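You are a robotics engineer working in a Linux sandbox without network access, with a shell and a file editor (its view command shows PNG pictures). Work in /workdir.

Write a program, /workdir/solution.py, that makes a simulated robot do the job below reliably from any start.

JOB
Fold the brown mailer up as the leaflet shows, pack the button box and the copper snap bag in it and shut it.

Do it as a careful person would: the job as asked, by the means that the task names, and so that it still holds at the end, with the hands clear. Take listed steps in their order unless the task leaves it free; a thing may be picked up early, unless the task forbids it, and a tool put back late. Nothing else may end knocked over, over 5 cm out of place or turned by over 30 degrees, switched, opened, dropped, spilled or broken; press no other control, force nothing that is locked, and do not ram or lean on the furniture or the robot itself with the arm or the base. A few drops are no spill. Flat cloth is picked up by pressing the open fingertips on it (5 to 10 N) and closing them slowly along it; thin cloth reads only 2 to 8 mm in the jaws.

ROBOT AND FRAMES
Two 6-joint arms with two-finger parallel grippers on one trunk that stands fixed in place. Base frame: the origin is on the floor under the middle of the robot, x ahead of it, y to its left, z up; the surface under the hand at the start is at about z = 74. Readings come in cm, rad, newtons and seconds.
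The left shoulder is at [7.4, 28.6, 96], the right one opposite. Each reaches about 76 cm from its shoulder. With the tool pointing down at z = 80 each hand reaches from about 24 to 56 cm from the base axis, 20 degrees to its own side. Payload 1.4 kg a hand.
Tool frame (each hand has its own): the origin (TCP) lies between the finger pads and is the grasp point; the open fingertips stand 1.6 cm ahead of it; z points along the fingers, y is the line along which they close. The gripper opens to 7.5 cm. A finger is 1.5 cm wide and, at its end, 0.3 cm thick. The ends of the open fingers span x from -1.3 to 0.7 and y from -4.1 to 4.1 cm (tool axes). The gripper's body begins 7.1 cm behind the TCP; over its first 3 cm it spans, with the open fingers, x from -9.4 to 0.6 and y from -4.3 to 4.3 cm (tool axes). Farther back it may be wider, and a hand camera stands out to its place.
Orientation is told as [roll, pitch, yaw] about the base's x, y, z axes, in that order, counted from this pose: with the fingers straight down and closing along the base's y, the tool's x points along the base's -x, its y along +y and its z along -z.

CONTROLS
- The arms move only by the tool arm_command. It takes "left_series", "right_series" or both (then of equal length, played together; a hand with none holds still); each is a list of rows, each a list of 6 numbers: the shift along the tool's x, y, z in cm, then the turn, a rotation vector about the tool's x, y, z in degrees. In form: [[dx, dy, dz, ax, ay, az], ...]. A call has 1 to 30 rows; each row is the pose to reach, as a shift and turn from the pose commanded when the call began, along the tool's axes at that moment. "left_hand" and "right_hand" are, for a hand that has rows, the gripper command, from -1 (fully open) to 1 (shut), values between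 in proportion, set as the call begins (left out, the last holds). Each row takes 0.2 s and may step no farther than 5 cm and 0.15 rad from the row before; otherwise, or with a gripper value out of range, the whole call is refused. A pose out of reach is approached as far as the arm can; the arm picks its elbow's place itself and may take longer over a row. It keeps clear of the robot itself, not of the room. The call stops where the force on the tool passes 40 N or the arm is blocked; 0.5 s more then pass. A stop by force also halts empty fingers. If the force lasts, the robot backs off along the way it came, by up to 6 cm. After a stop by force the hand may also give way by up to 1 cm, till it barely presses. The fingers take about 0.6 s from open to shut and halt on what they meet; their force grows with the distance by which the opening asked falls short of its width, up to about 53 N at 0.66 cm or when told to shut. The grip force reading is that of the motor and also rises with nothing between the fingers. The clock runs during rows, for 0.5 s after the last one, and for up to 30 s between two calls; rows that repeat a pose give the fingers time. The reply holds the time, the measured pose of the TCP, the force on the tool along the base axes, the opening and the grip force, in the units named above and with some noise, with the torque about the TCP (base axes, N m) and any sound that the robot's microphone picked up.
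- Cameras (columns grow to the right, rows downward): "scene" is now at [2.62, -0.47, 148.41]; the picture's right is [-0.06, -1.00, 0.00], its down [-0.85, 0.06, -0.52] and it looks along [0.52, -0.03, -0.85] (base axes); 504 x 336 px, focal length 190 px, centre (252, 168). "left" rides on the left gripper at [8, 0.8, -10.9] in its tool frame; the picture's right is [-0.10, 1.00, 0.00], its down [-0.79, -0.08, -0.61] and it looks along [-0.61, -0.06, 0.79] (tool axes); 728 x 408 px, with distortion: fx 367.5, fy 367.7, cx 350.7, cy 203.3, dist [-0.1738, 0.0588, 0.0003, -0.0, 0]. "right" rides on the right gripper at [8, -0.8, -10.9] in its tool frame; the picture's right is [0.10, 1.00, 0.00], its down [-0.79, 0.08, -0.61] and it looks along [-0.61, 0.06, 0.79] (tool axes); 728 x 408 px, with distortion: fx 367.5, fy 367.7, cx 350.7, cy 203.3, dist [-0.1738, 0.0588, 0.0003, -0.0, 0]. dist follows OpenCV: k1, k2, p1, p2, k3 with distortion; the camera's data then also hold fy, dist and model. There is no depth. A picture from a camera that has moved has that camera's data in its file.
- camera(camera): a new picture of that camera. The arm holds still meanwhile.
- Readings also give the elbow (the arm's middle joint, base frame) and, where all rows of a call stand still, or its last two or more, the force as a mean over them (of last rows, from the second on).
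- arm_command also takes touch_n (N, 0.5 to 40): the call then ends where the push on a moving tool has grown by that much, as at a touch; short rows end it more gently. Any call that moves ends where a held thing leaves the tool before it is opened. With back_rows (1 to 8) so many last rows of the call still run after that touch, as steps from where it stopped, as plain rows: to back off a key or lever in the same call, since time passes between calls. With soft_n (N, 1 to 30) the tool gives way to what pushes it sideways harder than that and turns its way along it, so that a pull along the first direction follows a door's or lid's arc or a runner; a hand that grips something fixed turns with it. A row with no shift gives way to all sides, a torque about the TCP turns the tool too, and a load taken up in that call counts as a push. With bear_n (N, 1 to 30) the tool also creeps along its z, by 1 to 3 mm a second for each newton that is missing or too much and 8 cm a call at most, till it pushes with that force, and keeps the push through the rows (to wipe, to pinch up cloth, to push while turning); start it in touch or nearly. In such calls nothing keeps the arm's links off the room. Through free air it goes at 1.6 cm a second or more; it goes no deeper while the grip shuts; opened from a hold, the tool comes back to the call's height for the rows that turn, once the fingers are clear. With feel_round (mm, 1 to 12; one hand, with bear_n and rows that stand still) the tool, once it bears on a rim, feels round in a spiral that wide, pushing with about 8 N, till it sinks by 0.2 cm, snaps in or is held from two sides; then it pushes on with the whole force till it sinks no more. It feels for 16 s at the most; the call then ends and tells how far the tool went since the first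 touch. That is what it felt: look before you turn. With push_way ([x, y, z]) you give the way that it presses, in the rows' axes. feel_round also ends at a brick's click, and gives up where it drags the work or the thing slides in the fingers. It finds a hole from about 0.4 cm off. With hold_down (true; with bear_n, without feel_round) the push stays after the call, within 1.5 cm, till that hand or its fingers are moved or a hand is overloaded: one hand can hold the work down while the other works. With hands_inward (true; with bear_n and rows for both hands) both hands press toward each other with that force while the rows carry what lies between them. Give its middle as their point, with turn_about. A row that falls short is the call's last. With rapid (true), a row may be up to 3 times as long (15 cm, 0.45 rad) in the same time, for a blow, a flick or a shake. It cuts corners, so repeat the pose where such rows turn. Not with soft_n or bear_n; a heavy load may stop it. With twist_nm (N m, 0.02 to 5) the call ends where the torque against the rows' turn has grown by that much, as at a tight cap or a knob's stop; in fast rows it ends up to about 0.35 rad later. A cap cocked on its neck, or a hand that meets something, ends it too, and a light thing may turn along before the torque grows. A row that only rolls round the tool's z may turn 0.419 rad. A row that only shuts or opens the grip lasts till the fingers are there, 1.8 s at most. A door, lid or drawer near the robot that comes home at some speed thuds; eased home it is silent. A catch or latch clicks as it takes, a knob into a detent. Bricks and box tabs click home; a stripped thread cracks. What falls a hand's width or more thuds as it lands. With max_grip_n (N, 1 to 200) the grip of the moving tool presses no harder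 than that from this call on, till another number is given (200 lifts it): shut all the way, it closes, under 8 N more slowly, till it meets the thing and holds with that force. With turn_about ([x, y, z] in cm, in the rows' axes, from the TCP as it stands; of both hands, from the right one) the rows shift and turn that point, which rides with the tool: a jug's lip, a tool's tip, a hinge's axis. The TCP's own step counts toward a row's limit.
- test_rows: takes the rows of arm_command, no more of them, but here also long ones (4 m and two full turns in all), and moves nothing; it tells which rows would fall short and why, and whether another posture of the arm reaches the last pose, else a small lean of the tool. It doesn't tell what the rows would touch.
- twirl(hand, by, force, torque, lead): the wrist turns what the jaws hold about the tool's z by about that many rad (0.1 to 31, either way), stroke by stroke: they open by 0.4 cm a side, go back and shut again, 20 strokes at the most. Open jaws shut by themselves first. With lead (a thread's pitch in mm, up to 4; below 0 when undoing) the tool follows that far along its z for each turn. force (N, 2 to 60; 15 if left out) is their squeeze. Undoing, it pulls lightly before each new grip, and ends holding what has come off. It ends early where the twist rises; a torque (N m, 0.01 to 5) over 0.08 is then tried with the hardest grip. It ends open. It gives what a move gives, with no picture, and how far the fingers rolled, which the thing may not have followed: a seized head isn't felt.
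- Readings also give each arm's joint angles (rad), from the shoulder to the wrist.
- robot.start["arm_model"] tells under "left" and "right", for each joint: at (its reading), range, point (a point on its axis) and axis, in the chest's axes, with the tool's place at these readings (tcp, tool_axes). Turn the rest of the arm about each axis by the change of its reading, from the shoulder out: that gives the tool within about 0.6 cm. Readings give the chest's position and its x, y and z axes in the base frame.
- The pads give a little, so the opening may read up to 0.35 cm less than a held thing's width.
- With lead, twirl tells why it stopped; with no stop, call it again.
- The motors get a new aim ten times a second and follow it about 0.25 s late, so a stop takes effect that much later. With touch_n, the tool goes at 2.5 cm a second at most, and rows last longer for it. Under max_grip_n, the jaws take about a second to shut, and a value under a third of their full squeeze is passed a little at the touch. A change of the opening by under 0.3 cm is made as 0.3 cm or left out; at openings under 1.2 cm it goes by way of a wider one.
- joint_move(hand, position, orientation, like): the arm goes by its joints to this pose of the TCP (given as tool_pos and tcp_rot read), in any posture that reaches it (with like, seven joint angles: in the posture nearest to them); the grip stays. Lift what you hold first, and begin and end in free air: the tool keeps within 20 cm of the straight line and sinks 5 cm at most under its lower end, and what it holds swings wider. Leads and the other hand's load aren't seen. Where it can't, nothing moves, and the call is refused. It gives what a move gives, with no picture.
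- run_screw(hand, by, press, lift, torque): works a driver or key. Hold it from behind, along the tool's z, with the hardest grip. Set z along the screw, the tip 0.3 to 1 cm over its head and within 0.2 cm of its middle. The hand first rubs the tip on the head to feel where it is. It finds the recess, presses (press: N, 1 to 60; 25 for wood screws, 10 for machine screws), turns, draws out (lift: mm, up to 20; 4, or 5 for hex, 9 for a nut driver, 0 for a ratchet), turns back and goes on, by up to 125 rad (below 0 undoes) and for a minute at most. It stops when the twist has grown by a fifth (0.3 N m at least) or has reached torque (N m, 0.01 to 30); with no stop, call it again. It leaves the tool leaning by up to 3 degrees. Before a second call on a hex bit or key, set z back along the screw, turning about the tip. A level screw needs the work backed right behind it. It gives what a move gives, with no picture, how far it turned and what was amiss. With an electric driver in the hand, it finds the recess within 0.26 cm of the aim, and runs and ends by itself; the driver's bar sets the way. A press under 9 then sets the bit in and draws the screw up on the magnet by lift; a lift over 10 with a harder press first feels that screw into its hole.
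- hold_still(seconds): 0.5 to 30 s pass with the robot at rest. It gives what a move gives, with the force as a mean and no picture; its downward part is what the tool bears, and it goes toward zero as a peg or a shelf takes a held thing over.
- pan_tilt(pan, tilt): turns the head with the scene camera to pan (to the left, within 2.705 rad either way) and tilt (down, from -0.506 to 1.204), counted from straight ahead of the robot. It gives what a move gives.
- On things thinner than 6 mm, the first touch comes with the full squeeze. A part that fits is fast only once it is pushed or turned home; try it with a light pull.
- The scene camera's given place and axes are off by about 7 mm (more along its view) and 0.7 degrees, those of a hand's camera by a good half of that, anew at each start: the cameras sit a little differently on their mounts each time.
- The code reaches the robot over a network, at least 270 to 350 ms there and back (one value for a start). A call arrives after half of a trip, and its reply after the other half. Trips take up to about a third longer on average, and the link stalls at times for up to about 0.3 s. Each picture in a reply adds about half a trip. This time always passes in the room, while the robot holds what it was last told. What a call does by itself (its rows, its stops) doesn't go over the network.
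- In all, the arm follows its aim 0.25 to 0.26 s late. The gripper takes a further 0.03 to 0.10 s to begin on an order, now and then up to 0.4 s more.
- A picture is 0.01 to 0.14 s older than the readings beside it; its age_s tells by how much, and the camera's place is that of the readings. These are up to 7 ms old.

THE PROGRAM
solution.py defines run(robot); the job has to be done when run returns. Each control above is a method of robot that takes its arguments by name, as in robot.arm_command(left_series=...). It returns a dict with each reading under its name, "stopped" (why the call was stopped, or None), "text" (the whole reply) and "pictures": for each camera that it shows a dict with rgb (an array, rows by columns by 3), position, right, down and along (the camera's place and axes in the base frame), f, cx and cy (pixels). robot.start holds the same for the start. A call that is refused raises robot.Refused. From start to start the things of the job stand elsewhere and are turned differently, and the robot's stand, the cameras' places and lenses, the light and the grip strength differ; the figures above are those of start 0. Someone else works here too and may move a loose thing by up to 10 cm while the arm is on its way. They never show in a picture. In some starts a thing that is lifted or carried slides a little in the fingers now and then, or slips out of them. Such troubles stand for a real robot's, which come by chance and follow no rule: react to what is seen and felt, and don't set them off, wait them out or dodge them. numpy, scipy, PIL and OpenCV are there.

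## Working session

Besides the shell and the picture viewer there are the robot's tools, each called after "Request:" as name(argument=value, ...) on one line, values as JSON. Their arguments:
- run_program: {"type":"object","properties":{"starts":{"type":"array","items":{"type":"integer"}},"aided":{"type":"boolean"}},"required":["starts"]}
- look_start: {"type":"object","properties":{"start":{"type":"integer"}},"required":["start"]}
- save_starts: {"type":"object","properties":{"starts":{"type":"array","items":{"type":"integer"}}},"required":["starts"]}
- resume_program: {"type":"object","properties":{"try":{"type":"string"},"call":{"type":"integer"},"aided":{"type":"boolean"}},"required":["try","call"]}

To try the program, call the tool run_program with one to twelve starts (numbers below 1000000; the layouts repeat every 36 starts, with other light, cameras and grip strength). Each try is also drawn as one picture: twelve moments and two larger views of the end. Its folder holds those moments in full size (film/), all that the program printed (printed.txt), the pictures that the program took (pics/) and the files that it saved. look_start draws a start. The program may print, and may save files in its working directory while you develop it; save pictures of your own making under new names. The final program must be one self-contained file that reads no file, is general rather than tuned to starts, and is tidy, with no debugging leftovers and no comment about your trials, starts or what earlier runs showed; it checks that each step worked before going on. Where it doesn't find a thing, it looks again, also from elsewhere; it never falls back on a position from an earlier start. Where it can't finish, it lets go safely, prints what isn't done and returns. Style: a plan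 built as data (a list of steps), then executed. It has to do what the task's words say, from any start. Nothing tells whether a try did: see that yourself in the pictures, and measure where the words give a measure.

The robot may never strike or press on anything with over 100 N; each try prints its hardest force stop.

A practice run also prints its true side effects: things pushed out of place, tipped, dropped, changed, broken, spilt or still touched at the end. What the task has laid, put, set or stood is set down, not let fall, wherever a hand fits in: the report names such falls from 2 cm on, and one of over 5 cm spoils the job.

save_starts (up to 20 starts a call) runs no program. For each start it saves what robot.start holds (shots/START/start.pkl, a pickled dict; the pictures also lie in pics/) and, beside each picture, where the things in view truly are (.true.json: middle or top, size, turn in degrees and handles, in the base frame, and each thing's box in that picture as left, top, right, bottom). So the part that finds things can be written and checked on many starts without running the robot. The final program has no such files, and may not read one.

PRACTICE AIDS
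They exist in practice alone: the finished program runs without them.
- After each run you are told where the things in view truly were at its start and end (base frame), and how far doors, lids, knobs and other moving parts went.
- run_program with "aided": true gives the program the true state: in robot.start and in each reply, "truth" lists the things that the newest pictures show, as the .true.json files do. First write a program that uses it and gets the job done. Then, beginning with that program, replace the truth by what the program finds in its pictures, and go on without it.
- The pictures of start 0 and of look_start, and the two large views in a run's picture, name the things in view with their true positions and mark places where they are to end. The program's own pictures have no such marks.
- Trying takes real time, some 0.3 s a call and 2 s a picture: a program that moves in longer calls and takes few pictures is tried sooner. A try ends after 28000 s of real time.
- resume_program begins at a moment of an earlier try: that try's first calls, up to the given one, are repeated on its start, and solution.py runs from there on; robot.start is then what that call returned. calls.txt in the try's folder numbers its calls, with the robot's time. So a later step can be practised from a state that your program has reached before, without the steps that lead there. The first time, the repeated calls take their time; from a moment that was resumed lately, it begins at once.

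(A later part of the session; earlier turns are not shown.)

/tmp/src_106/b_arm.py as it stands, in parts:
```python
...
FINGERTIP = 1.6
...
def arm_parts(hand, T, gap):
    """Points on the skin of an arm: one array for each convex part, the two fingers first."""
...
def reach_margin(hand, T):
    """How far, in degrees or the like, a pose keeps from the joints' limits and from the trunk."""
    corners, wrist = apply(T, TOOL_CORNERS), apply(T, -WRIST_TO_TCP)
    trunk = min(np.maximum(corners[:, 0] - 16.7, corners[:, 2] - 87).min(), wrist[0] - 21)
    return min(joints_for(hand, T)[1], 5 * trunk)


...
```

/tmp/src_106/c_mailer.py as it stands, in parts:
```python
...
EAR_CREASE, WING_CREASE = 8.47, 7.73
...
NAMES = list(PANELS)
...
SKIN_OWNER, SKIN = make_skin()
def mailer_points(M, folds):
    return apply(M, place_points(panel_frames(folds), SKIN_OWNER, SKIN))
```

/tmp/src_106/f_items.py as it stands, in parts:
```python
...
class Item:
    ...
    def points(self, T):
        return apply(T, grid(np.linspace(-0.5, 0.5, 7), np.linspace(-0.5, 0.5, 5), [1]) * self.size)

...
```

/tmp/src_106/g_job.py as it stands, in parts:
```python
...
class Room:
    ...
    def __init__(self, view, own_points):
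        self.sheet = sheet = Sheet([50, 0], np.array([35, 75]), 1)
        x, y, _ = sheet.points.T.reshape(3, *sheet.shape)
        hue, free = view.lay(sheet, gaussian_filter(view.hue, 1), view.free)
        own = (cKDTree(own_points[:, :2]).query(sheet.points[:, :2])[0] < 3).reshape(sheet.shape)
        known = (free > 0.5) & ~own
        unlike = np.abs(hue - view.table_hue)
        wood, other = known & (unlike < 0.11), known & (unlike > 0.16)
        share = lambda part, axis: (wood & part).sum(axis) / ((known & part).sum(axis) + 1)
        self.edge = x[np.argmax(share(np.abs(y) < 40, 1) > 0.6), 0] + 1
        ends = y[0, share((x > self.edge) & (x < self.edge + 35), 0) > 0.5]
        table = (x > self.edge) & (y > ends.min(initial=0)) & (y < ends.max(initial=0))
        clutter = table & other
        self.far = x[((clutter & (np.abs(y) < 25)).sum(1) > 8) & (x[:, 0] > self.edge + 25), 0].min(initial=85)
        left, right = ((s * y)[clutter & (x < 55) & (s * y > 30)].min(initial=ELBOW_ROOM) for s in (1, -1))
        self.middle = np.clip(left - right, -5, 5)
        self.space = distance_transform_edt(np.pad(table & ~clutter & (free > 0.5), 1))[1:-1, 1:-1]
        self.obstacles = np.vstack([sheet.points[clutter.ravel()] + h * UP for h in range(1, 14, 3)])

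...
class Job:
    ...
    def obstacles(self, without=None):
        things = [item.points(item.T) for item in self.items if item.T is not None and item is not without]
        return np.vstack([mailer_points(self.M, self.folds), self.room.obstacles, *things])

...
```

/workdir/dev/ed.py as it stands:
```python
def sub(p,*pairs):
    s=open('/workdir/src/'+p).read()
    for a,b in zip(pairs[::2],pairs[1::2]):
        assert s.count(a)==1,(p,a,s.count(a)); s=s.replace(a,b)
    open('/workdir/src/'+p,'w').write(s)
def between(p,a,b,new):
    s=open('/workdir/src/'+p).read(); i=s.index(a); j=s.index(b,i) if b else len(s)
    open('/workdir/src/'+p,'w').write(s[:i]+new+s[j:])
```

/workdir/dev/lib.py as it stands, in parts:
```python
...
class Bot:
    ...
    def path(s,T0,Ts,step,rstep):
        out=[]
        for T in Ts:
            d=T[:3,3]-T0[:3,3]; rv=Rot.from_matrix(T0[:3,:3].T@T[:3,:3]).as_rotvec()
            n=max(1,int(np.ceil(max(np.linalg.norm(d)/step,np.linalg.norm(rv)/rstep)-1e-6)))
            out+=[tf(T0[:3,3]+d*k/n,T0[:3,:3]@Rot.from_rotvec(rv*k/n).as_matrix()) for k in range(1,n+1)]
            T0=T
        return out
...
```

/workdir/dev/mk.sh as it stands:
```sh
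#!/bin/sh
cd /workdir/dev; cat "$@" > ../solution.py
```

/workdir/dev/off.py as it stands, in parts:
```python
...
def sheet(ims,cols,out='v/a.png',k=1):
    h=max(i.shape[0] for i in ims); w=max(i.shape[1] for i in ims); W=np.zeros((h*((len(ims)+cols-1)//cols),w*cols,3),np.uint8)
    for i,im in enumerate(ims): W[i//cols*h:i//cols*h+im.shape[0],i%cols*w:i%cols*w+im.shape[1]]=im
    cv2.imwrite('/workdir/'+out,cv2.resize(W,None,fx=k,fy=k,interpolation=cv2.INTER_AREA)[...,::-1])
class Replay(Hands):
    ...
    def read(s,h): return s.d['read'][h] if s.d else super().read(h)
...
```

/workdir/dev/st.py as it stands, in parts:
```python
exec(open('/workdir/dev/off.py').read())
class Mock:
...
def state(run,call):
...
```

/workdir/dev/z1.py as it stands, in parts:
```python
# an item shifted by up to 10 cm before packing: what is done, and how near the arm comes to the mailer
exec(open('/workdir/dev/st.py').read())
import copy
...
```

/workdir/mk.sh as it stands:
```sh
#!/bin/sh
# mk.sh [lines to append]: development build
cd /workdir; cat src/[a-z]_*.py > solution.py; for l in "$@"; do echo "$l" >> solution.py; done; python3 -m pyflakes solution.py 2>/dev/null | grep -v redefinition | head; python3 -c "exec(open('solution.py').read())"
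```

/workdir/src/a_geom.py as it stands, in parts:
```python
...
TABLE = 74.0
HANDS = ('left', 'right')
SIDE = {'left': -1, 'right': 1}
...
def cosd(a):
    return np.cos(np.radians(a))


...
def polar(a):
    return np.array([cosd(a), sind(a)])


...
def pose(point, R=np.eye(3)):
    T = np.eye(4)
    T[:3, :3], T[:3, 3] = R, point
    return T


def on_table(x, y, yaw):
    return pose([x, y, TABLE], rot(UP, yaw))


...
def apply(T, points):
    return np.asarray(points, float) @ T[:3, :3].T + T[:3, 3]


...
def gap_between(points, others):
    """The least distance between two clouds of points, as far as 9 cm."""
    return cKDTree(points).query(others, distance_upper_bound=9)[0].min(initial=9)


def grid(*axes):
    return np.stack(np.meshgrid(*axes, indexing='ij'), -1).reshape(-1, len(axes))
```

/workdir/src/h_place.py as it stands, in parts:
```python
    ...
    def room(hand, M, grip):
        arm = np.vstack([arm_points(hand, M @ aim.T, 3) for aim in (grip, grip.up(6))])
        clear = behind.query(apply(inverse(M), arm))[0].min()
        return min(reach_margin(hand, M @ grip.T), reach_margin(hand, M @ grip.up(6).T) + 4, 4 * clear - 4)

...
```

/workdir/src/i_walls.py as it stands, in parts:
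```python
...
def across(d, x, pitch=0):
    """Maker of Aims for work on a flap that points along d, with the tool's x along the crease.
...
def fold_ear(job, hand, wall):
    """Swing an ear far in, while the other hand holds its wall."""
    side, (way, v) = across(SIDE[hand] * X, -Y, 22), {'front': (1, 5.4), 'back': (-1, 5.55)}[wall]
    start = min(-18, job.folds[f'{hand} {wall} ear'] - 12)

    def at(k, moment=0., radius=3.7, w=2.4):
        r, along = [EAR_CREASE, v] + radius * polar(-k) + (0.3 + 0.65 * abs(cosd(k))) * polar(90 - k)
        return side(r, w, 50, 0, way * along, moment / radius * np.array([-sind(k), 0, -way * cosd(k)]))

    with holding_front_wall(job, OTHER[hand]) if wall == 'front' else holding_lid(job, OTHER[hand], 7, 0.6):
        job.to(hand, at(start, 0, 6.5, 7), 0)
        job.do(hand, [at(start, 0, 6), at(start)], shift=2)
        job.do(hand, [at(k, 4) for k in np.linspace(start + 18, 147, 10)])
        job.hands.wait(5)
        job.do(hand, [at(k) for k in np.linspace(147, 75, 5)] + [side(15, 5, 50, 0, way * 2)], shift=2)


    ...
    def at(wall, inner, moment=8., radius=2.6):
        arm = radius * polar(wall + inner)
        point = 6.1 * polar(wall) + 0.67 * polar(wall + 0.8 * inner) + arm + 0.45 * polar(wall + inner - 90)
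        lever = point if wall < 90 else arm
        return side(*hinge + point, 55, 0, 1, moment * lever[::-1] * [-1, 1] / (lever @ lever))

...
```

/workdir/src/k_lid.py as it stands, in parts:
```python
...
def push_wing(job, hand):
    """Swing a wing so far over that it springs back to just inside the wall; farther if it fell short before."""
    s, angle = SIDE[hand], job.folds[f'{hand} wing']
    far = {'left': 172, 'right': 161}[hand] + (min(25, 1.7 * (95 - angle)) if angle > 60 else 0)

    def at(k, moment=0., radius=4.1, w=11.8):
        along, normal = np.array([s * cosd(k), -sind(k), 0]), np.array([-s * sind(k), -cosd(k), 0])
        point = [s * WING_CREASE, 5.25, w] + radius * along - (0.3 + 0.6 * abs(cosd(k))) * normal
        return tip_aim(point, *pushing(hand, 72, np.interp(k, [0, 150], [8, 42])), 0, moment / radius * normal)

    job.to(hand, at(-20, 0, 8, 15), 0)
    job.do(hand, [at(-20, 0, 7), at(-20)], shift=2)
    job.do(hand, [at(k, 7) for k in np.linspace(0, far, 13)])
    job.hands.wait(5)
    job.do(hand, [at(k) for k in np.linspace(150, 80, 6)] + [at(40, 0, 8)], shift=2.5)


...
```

```bash
cd /workdir; for s in 225 228 227 219; do awk '/^# fold the (left|right) back ear/{p=1} /^>/{p=0} p' runs/108_start$s/log.txt | grep -E "[lr]10 |baea=1|ba=" | cut -c1-130 | head -9; echo; done;  awk '/^# fold the left wall up/{p=1} /^>/{if(p)print; p=0} p' runs/108_start232/log.txt | cut -c1-150 | head -24
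```

```text
187 461 r6 6.2,5.6,9.7 e-0.1,-0.1,-0.3 g3.6 F6 | ba=81 M=43.2,0.2,-91.0 
188 463 r3 6.2,5.7,9.8 e-0.1,-0.1,-0.2 g0.2 F4 | fr=87 ba=86 li=3 M=43.1,0.1,-90.0 
190 469 l21 -14.3,8.8,7.0 e-0.2,0.0,0.0 g0.0 F5 | ba=87 
192 474 l10 -6.6,2.7,2.1 e-0.8,-0.1,-0.3 g0.0 F6 | Lbaea=128 Lwi=-3 M=43.1,0.1,-91.0 
196 485 r2 5.9,5.8,10.2 e-0.4,0.0,0.2 g3.0 F2 | ba=85 
206 507 r3 6.1,5.7,9.7 e-0.2,-0.0,-0.3 g0.2 F5 | ba=87 li=3 
210 517 l10 -6.6,3.0,2.1 e-0.8,0.2,-0.3 g0.0 F9 | Lbaea=130 Lwi=-5 M=43.2,0.4,-91.0 
214 528 r2 6.2,5.7,9.9 e-0.1,-0.0,-0.1 g3.0 F2 | ba=86 li=1 
242 598 l3 -6.3,5.4,9.9 e0.0,-0.4,-0.1 g0.2 F1 | ba=87 li=2 M=42.4,0.2,-90.0 

160 394 r6 6.4,5.5,9.6 e0.1,-0.3,-0.4 g3.6 F8 | ba=81 M=43.5,3.1,-90.0 
161 395 r3 6.3,5.5,9.6 e0.0,-0.3,-0.4 g0.2 F4 | fr=87 ba=87 li=3 M=43.5,3.0,-90.0 
162 397 r2 6.3,5.6,9.8 e-0.0,-0.2,-0.2 g0.2 F10 | ba=86 M=43.5,3.1,-90.0 
165 406 l10 -7.0,3.3,2.2 e-1.2,0.4,-0.2 g0.0 F9 | Lbaea=132 Lwi=-3 Rwi=-1 M=43.6,3.0,-91.0 
197 481 l3 -6.2,5.7,10.0 e0.1,-0.0,0.0 g0.2 F3 | ba=87 li=3 M=43.3,3.0,-91.0 
198 482 l2 -6.1,5.6,9.8 e0.2,-0.2,-0.2 g0.2 F9 | ba=89 li=1 
201 491 r10 6.7,3.1,2.2 e0.9,0.3,-0.2 g0.0 F9 | Rbaea=141 Rwi=-2 M=43.3,3.1,-91.0 
204 501 l2 -6.2,5.7,10.0 e0.1,-0.1,0.0 g0.2 F4 | ba=88 li=1 
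205 502 l2 -6.2,5.8,10.1 e0.1,-0.0,0.1 g3.0 F3 | ba=87 

162 399 r3 6.4,5.5,9.5 e0.1,-0.2,-0.5 g0.2 F4 | fr=88 ba=87 li=2 
166 410 l10 -6.6,3.1,2.1 e-0.7,0.2,-0.3 g0.0 F10 | Lbaea=133 Lwi=-2 
167 416 hold_still | Lbaea=134 M=43.2,2.7,-91.0 
169 420 r3 6.3,5.7,9.6 e0.0,-0.1,-0.4 g0.2 F2 | ba=88 li=1 M=43.2,2.8,-90.0 
170 422 r2 6.3,5.8,9.7 e0.0,-0.0,-0.3 g3.0 F3 | ba=86 
198 487 l3 -6.3,5.5,9.7 e-0.0,-0.2,-0.3 g0.2 F4 | ba=87 li=3 M=43.0,2.6,-90.0 
199 488 l2 -6.4,5.4,9.7 e-0.1,-0.4,-0.3 g0.2 F9 | ba=89 li=1 
202 497 r10 7.0,3.4,2.4 e1.2,0.6,-0.0 g0.0 F9 | Rbaea=139 M=43.1,2.7,-89.0 
203 503 hold_still | Rbaea=138 M=43.1,2.8,-89.0 

190 453 r3 6.3,5.6,9.7 e-0.0,-0.2,-0.3 g0.2 F4 | ba=86 li=2 M=43.7,0.6,-89.0 
191 455 r2 6.3,5.5,9.5 e0.0,-0.2,-0.5 g0.2 F8 | ba=88 li=1 M=43.6,0.5,-90.0 
194 464 l10 -6.8,3.1,2.1 e-1.0,0.3,-0.3 g0.0 F9 | Lbaea=140 Lwi=-2 M=43.7,0.5,-90.0 
197 474 r2 6.2,5.6,9.7 e-0.1,-0.2,-0.3 g0.2 F6 | ba=87 M=43.9,0.7,-90.0 
198 476 r2 6.2,5.6,9.7 e-0.1,-0.1,-0.3 g3.0 F2 | ba=86 
226 542 l3 -6.3,5.6,9.8 e0.0,-0.1,-0.2 g0.2 F3 | ba=86 li=3 M=44.1,0.7,-90.0 
227 544 l2 -6.2,5.6,9.7 e0.1,-0.2,-0.3 g0.2 F9 | ba=87 li=2 
230 554 r10 6.7,3.3,2.5 e0.9,0.5,0.1 g0.0 F10 | Rbaea=143 Rwi=-4 M=44.2,0.7,-89.0 

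# fold the left wall up
284 667 r12 15.8,5.1,13.1 e0.1,-0.3,-0.3 g3.6 F5 |  
285 669 r6 6.5,5.1,10.2 e0.2,-0.1,0.2 g3.6 F7 |  
286 670 r3 6.4,5.2,10.2 e0.1,-0.0,0.2 g0.2 F3 | ba=89 M=43.4,0.0,-92.0 
287 671 r2 6.4,5.1,10.2 e0.1,-0.0,0.2 g0.2 F10 |  
288 674 l10 -25.1,-1.2,6.8 e-0.1,-0.2,-0.2 g0.0 F2 |  
289 676 r3 7.6,5.3,10.9 e0.3,0.1,0.7 g0.2 F1 | Lou=0 M=43.7,-1.2,-92.0 
290 678 l9 -20.3,-1.1,0.9 e0.0,-0.1,0.1 g0.0 F5 |  
291 679 r2 6.6,5.4,11.0 e0.3,0.2,1.0 g0.2 F10 | ba=90 M=43.8,-0.4,-91.0 
292 684 l21 -6.1,-2.1,5.1 e-0.6,-1.1,-1.6 g0.0 F3 | fr=89 
293 688 hold_still |  
294 691 l11 -21.2,-1.2,12.0 e-0.2,-0.2,0.0 g0.0 F4 | ba=89 
295 692 r2 5.9,5.3,11.0 e-0.4,0.1,1.0 g0.2 F3 | ba=90 li=2 M=43.6,0.4,-90.0 
296 694 r2 6.0,5.5,10.7 e-0.3,0.3,0.7 g3.0 F3 |  
297 695 r4 14.8,5.4,13.1 e0.0,0.2,0.0 g3.0 F6 |  
298 699 l15 -18.3,-12.6,26.2 e-0.0,-0.3,0.0 g0.0 F2 r15 18.9,-11.3,26.4 e0.0,-0.0,0.3 g3.0 F4 |  
299 701 l2 -18.3,-12.6,26.2 e0.0,-0.3,0.0 g0.0 F2 r2 18.9,-11.3,26.4 e0.1,-0.0,0.3 g0.0 F4 |  
303 711 hold_still |  
> [303] fold left wall up: 0 1 off 0.1,-0.1,-0.7   cpu 7.7
# fold the left wall up
304 714 r13 15.8,5.2,13.1 e0.1,0.1,-0.3 g3.6 F9 |  
305 716 r6 6.3,5.1,9.9 e-0.0,-0.0,-0.1 g3.6 F3 |  
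306 718 r3 6.3,5.1,9.8 e-0.0,-0.1,-0.2 g0.2 F2 | li=0 Rwi=0 M=43.6,0.4,-91.0 
307 719 r2 6.2,5.1,9.8 e-0.1,-0.0,-0.2 g0.2 F9 |  
```

```bash
cd /workdir; cat > dev/z2.py <<'E'
exec(open('/workdir/dev/off.py').read())
def dense(hand,T):
    F=np.array([(x,s*y,FINGERTIP-d) for d in np.linspace(0,8.1,28) for x in np.linspace(0.7,-0.65-0.87*d,3+int(d*3)) for y in [np.interp(d,[0,4.5,7.5],[0.3,1.2,2.5])] for s in(1,-1)])
    R=grid(np.linspace(-9.4,0.6,21),np.linspace(-4.3,4.3,18),[-7.1,-8.2,-9.3])
    return np.vstack([apply(T,F),apply(T,R),*arm_parts(hand,T,0)[3:]])
for hand in HANDS:
  M=on_table(43.5,0,-90); folds={'front':88,'back':87,'lid':2,'tuck':20,f'{hand} front ear':85}
  P=mailer_points(M,folds); own=lambda *n:P[np.isin(SKIN_OWNER,[NAMES.index(k) for k in n])]
  wing,ear=own(f'{hand} wing','lid'),own(f'{hand} front ear','front')
  for lean in (50,56,62):
    row=''
    for pitch in (22,28,34,40):
        side=across(SIDE[hand]*X,-Y,pitch); r_=[]
        for k in (-18,30,60,90,120,147,155):
            r,along=[EAR_CREASE,5.55]+3.7*polar(-k)+(0.3+0.65*abs(cosd(k)))*polar(90-k)
            T=M@side(r,2.4,lean,0,-along).T; A=dense(hand,T); r_.append((gap_between(A,wing),gap_between(A,ear),A[np.linalg.norm(A-T[:3,3],axis=1)>6][:,2].min()-TABLE,reach_margin(hand,T)))
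        row+=f' p{pitch}:'+','.join(f'{x:.1f}' for x in np.min(r_,0))
    print(hand,lean,row)
E
python3 dev/z2.py
```

```text
left 50  p22:0.1,1.0,4.1,45.8 p28:0.0,0.7,3.9,47.4 p34:0.2,0.5,3.5,41.6 p40:0.8,0.2,2.9,31.0
left 56  p22:0.1,0.9,3.2,40.0 p28:0.1,0.6,3.0,44.0 p34:0.6,0.3,2.7,33.5 p40:1.4,0.2,2.3,23.1
left 62  p22:0.2,0.9,2.3,34.5 p28:0.7,0.6,2.1,35.4 p34:1.4,0.2,1.8,24.7 p40:2.1,0.2,1.6,14.8
right 50  p22:0.0,1.4,4.1,45.8 p28:0.1,1.0,3.9,47.4 p34:0.1,0.8,3.5,41.6 p40:0.9,0.4,2.9,31.0
right 56  p22:0.1,1.3,3.2,40.0 p28:0.1,0.9,3.0,44.0 p34:0.4,0.6,2.7,33.5 p40:1.3,0.4,2.3,23.1
right 62  p22:0.3,1.3,2.3,34.5 p28:0.6,0.9,2.1,35.4 p34:1.3,0.6,1.8,24.7 p40:2.0,0.2,1.6,14.8
```

```bash
cd /workdir; python3 - <<'E'
s=open('dev/z2.py').read().split('  for lean in')[0]+'''
  for lean,p1 in ((50,22),(57,34),(58,38),(60,34)):
    row=''
    for k in (-18,30,60,90,105,120,135,147,155):
            side=across(SIDE[hand]*X,-Y,np.interp(k,[90,147],[22,p1]))
            r,along=[EAR_CREASE,5.55]+3.7*polar(-k)+(0.3+0.65*abs(cosd(k)))*polar(90-k)
            T=M@side(r,2.4,lean,0,-along).T; A=dense(hand,T); row+=f' {k}:{gap_between(A,wing):.1f},{gap_between(A,ear):.1f}'
    print(hand,lean,p1,row)
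  break
'''
exec(s)
E
```

```text
left 50 22  -18:2.9,7.7 30:4.2,5.3 60:3.4,3.1 90:1.7,1.3 105:1.0,0.9 120:0.2,1.0 135:0.1,1.2 147:0.1,1.4 155:0.1,1.6
left 57 34  -18:3.8,7.8 30:5.0,5.3 60:4.3,3.1 90:2.7,1.4 105:2.2,0.9 120:1.8,0.6 135:1.4,0.7 147:1.1,0.6 155:0.7,0.7
left 58 38  -18:4.0,7.8 30:5.1,5.3 60:4.4,3.1 90:2.9,1.4 105:2.4,0.9 120:2.1,0.4 135:2.0,0.5 147:1.9,0.4 155:1.4,0.4
left 60 34  -18:4.2,7.9 30:5.2,5.3 60:4.6,3.1 90:3.1,1.4 105:2.7,1.0 120:2.2,0.5 135:1.8,0.7 147:1.5,0.6 155:1.0,0.7
```

```bash
cd /workdir; python3 - <<'E'
exec(open('dev/ed.py').read())
sub('i_walls.py',"""    side, (way, v) = across(SIDE[hand] * X, -Y, 22), {'front': (1, 5.4), 'back': (-1, 5.55)}[wall]
""","""    way, v, lean, last_pitch = {'front': (1, 5.4, 50, 22), 'back': (-1, 5.55, 58, 34)}[wall]    # clear of the wing
""","""    def at(k, moment=0., radius=3.7, w=2.4):
        r, along""","""    def at(k, moment=0., radius=3.7, w=2.4):
        side = across(SIDE[hand] * X, -Y, np.interp(k, [90, 147], [22, last_pitch]))
        r, along""","side(r, w, 50, 0, way * along,","side(r, w, lean, 0, way * along,",
"+ [side(15, 5, 50, 0, way * 2)], shift=2)","+ [pose([5.3 * SIDE[hand], 0, 0]) @ at(75, w=5)], shift=2)")
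E
cut -c1-130 runs/108_start234/steps.txt | head -8;  grep seek runs/108_start234/log.txt; ./lg.sh 108_start234 292 322 150; python3 dev/pk.py 108_start234 :1
```

```text
[36] move button box out of:   
[45] lay blank sideways:  off 0.1,0.0,0.5  
[57] lift tuck flap: 15 off 0.1,-0.1,0.3  
[70] lift front wall: 14 off 0.1,0.0,-0.6  
[93] fold front and back wa: 89 87 -11 -14 -11 -14 off -0.0,-0.0,0.2  
[107] turn box to face robot:  off -0.1,0.0,0.2  
[120] turn box to face robot:  off -0.1,-0.2,-0.5  
[138] fold left front ear in: 86 off -0.0,-0.0,-0.5  
   seek button box scene 0.89 45.0,-26.5 159 off 0.7,0.1 -5
   seek copper snap bag scene 0.84 31.0,39.0 21 off 0.0,-0.5 4
   seek button box right 0.84 44.5,-27.0 165 off 0.1,-0.3 1
   seek button box right 0.80 44.7,-27.0 163 off 0.3,-0.3 -1
   seek button box right 0.78 53.5,-32.2 178 off 0.1,-0.3 1
   seek button box right 0.78 53.8,-32.0 176 off 0.4,-0.2 -1
   seek copper snap bag left 0.81 31.0,39.7 17 off 0.2,0.3 -0
   seek copper snap bag left 0.78 30.8,39.7 17 off 0.1,0.3 -0
   seek copper snap bag left 0.63 33.7,44.7 -154 off -1.6,-1.5 -172
   seek copper snap bag left 0.81 35.5,46.5 19 off 0.3,0.3 1
   seek copper snap bag left 0.69 42.3,40.7 -171 off -1.7,0.0 -90
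   seek copper snap bag left 0.61 44.0,40.7 11 off -0.1,0.0 92
292 692 r10 2.1,-2.8,11.0 e-0.1,-0.3,-0.0 g5.7 F5 |  
293 695 l13 -21.4,-11.5,26.0 e-0.1,-0.1,-0.2 g0.0 F1 r13 15.7,-11.0,26.3 e-0.1,-0.1,0.1 g5.7 F3 |  
294 697 l2 -21.4,-11.5,26.0 e-0.1,-0.1,-0.2 g0.0 F1 r2 15.8,-11.0,26.4 e0.0,-0.1,0.3 g0.0 F2 |  
299 707 l14 -39.9,-16.7,16.7 e0.2,-0.2,-0.1 g7.5 F1 |  
301 711 l8 -43.0,-10.9,7.1 e-0.0,-0.4,0.0 g7.5 F4 |  
303 714 l7 -42.5,-12.6,0.4 e-0.1,-0.4,0.1 g7.5 F2 | bag=35.2,46.2,74.9,18.0 
304 721 l6 -42.6,-12.7,0.3 e-0.1,-0.6,-0.0 g0.0 F1 |  
305 722 l1 -42.6,-13.1,0.3 e-0.0,-0.3,0.0 g0.0 F4 |  
306 724 l3 -42.6,-13.1,0.3 e-0.0,-0.3,0.0 g2.0 F3 |  
307 726 l7 -43.0,-11.5,10.2 e0.0,-0.3,0.2 g2.0 F3 |  
309 732 l7 -40.7,-16.5,16.9 e0.0,-0.0,0.1 g7.5 F4 |  
311 737 l9 -48.5,-8.2,7.1 e-0.2,-0.2,0.1 g7.5 F8 |  
313 741 l7 -47.5,-10.1,0.3 e-0.0,-0.5,0.0 g7.5 F3 |  
314 747 l6 -47.5,-10.2,0.3 e-0.0,-0.6,0.0 g0.5 F3 | bag=35.4,45.8,75.0,-81.0 
315 750 l6 -42.9,-1.5,1.5 e0.0,-0.4,-0.1 g0.5 F8 | bag=44.2,40.6,76.2,-81.0 
316 751 l2 -42.8,-1.6,0.3 e0.1,-0.4,-0.0 g0.5 F4 | bag=44.2,40.5,75.0,-81.0 
317 752 l3 -42.9,-1.6,0.3 e0.0,-0.5,-0.0 g7.5 F1 | bag=44.1,40.6,75.1,-81.0 
318 754 l4 -43.4,0.3,6.8 e0.1,-0.2,-0.3 g7.5 F2 |  
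320 758 l8 -41.5,-5.7,16.9 e0.1,-0.1,0.1 g7.5 F6 |  
322 763 l14 -43.0,-4.9,6.6 e-0.1,-0.3,0.2 g7.5 F3 |  
```

View /workdir/runs/108_start234/film.png

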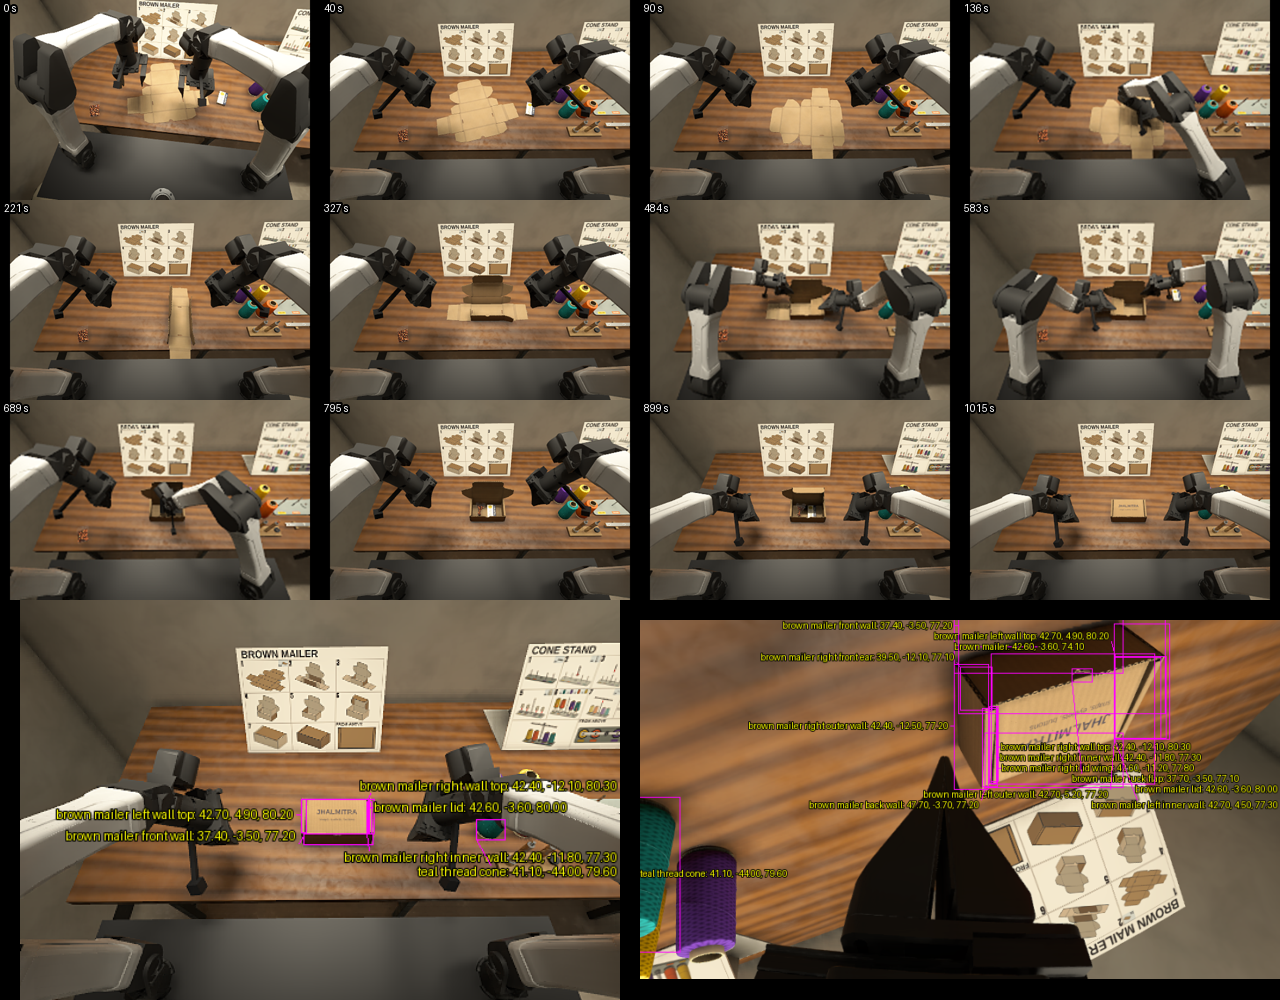

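```bash
cd /workdir; cat > dev/z3.py <<'E'
# clutter maps of the first saved state of runs
exec(open('/workdir/dev/st.py').read())
ims=[]
for f in sorted(glob.glob('/workdir/runs/'+sys.argv[1])):
    run=os.path.basename(f)
    try: J=state(run,25)
    except Exception as e: print(run,e); continue
    im=np.uint8(np.dstack([J.room.space>0]*3)*90); c=(J.room.obstacles[:,:2]-J.room.sheet.corner).round().astype(int); im[c[:,0],c[:,1]]=255,60,60
    for it in J.items:
        if it.T is not None: c=(it.points(it.T)[:,:2]-J.room.sheet.corner).round().astype(int); im[c[:,0].clip(0,70),c[:,1].clip(0,150)]=60,255,60
    im=cv2.resize(im[::-1,::-1],None,fx=2,fy=2,interpolation=0); cv2.putText(im,f'{run[9:]} {J.room.middle:.0f}',(110,130),0,.5,(255,255,0)); ims.append(np.pad(im,[(2,2),(2,2),(0,0)],constant_values=200))
while len(ims)%4: ims.append(ims[0]*0)
cv2.imwrite('/workdir/v/a.png',np.vstack([np.hstack(ims[i:i+4]) for i in range(0,len(ims),4)])[...,::-1])
E
./mk.sh "USE_TRUTH = 'x'"; python3 dev/z3.py '10[78]_*'
```

```text
(no output)
```

View /workdir/v/a.png

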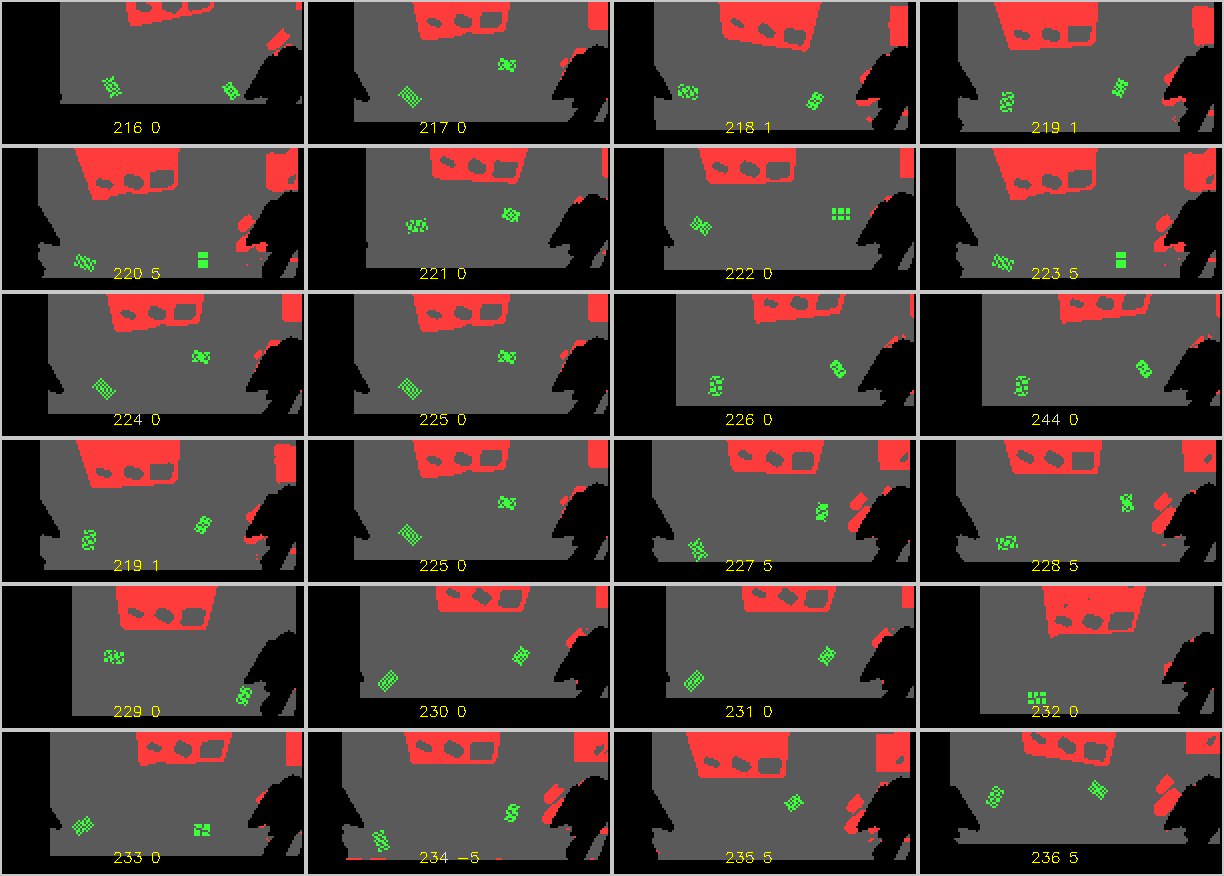

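```bash
cd /workdir; python3 - <<'E'
exec(open('dev/ed.py').read())
sub('g_job.py',"clutter = table & other\n","clutter = table & other & (x > self.edge + 4)       # the edge may run a little aslant\n",
"np.pad(table & ~clutter & (free > 0.5), 1)","np.pad(table & ~other & (free > 0.5), 1)")
E
./mk.sh "USE_TRUTH = 'x'"; awk 'length>120' src/[a-y]*.py; sed -n '/^def fold_ear/,/^def crease/p' src/i_walls.py; python3 dev/pk.py 108_start229 -9:
```

```text
def fold_ear(job, hand, wall):
    """Swing an ear far in, while the other hand holds its wall."""
    way, v, lean, last_pitch = {'front': (1, 5.4, 50, 22), 'back': (-1, 5.55, 58, 34)}[wall]    # clear of the wing
    start = min(-18, job.folds[f'{hand} {wall} ear'] - 12)

    def at(k, moment=0., radius=3.7, w=2.4):
        side = across(SIDE[hand] * X, -Y, np.interp(k, [90, 147], [22, last_pitch]))
        r, along = [EAR_CREASE, v] + radius * polar(-k) + (0.3 + 0.65 * abs(cosd(k))) * polar(90 - k)
        return side(r, w, lean, 0, way * along, moment / radius * np.array([-sind(k), 0, -way * cosd(k)]))

    with holding_front_wall(job, OTHER[hand]) if wall == 'front' else holding_lid(job, OTHER[hand], 7, 0.6):
        job.to(hand, at(start, 0, 6.5, 7), 0)
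        job.do(hand, [at(start, 0, 6), at(start)], shift=2)
        job.do(hand, [at(k, 4) for k in np.linspace(start + 18, 147, 10)])
        job.hands.wait(5)
        job.do(hand, [at(k) for k in np.linspace(147, 75, 5)] + [pose([5.3 * SIDE[hand], 0, 0]) @ at(75, w=5)], shift=2)


def crease_side(job, hand):
```

View /workdir/v/a.png

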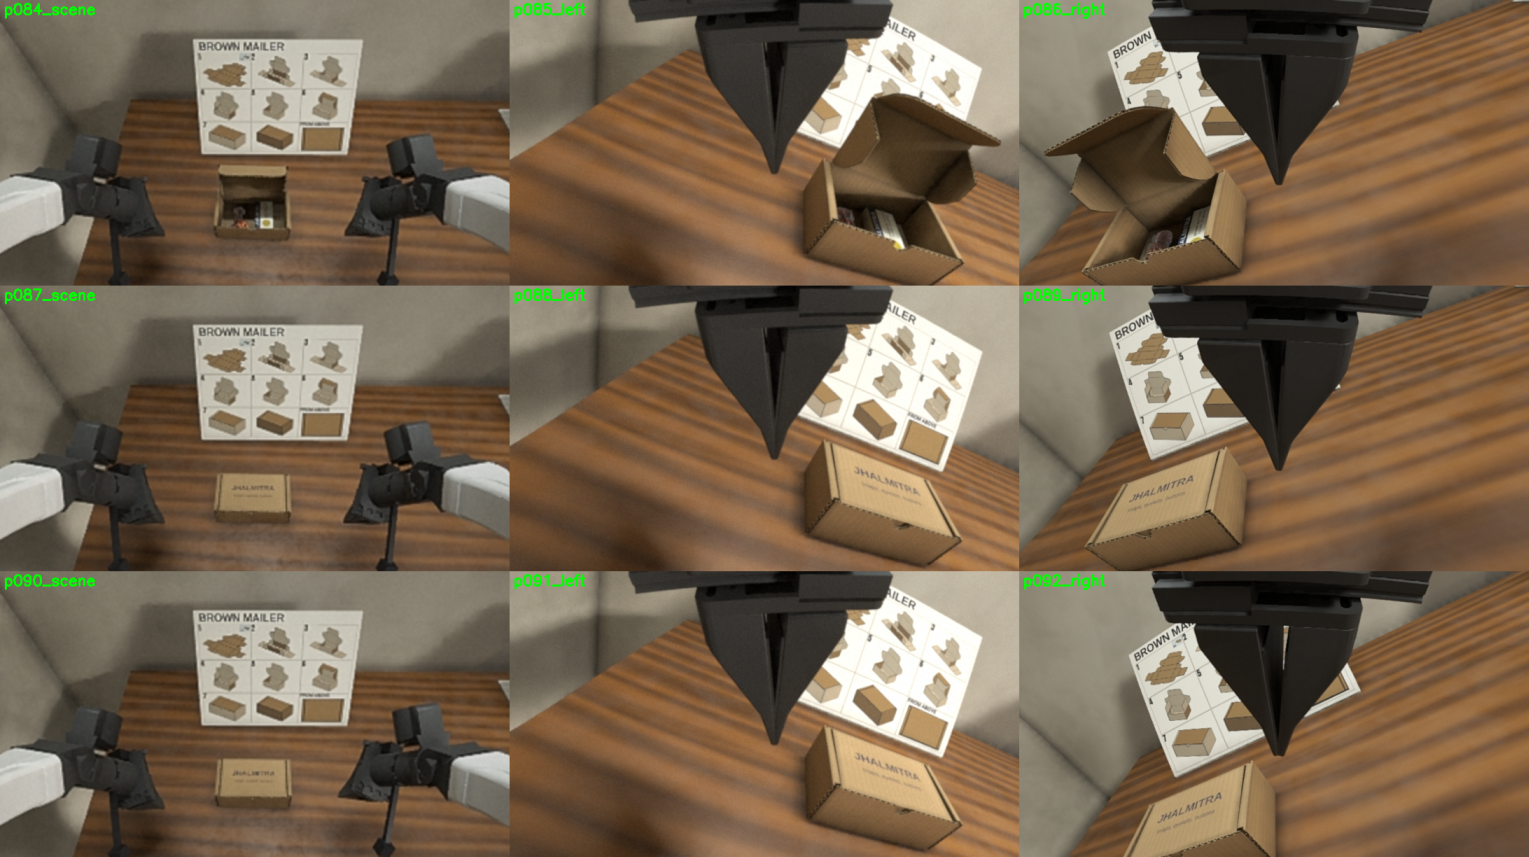

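```bash
cd /workdir; ls; cat mk.sh; wc -l src/*.py; ls runs | tail -15
```

```text
dev
kin.py
lay.py
lg.sh
mk.sh
pics
runs
shots
solution.py
src
start0
v
x.sh
#!/bin/sh
# mk.sh [lines to append]: development build
cd /workdir; cat src/[a-z]_*.py > solution.py; for l in "$@"; do echo "$l" >> solution.py; done; python3 -m pyflakes solution.py 2>/dev/null | grep -v redefinition | head; python3 -c "exec(open('solution.py').read())"
  121 src/a_geom.py
  187 src/b_arm.py
   72 src/c_mailer.py
  101 src/d_hands.py
  391 src/e_vision.py
   94 src/f_items.py
  194 src/g_job.py
  124 src/h_place.py
  192 src/i_walls.py
  147 src/j_pack.py
  110 src/k_lid.py
   99 src/l_plan.py
  131 src/z_dev.py
 1963 total
107_start225
107_start226
107_start244
108_start219
108_start225
108_start227
108_start228
108_start229
108_start230
108_start231
108_start232
108_start233
108_start234
108_start235
108_start236
```

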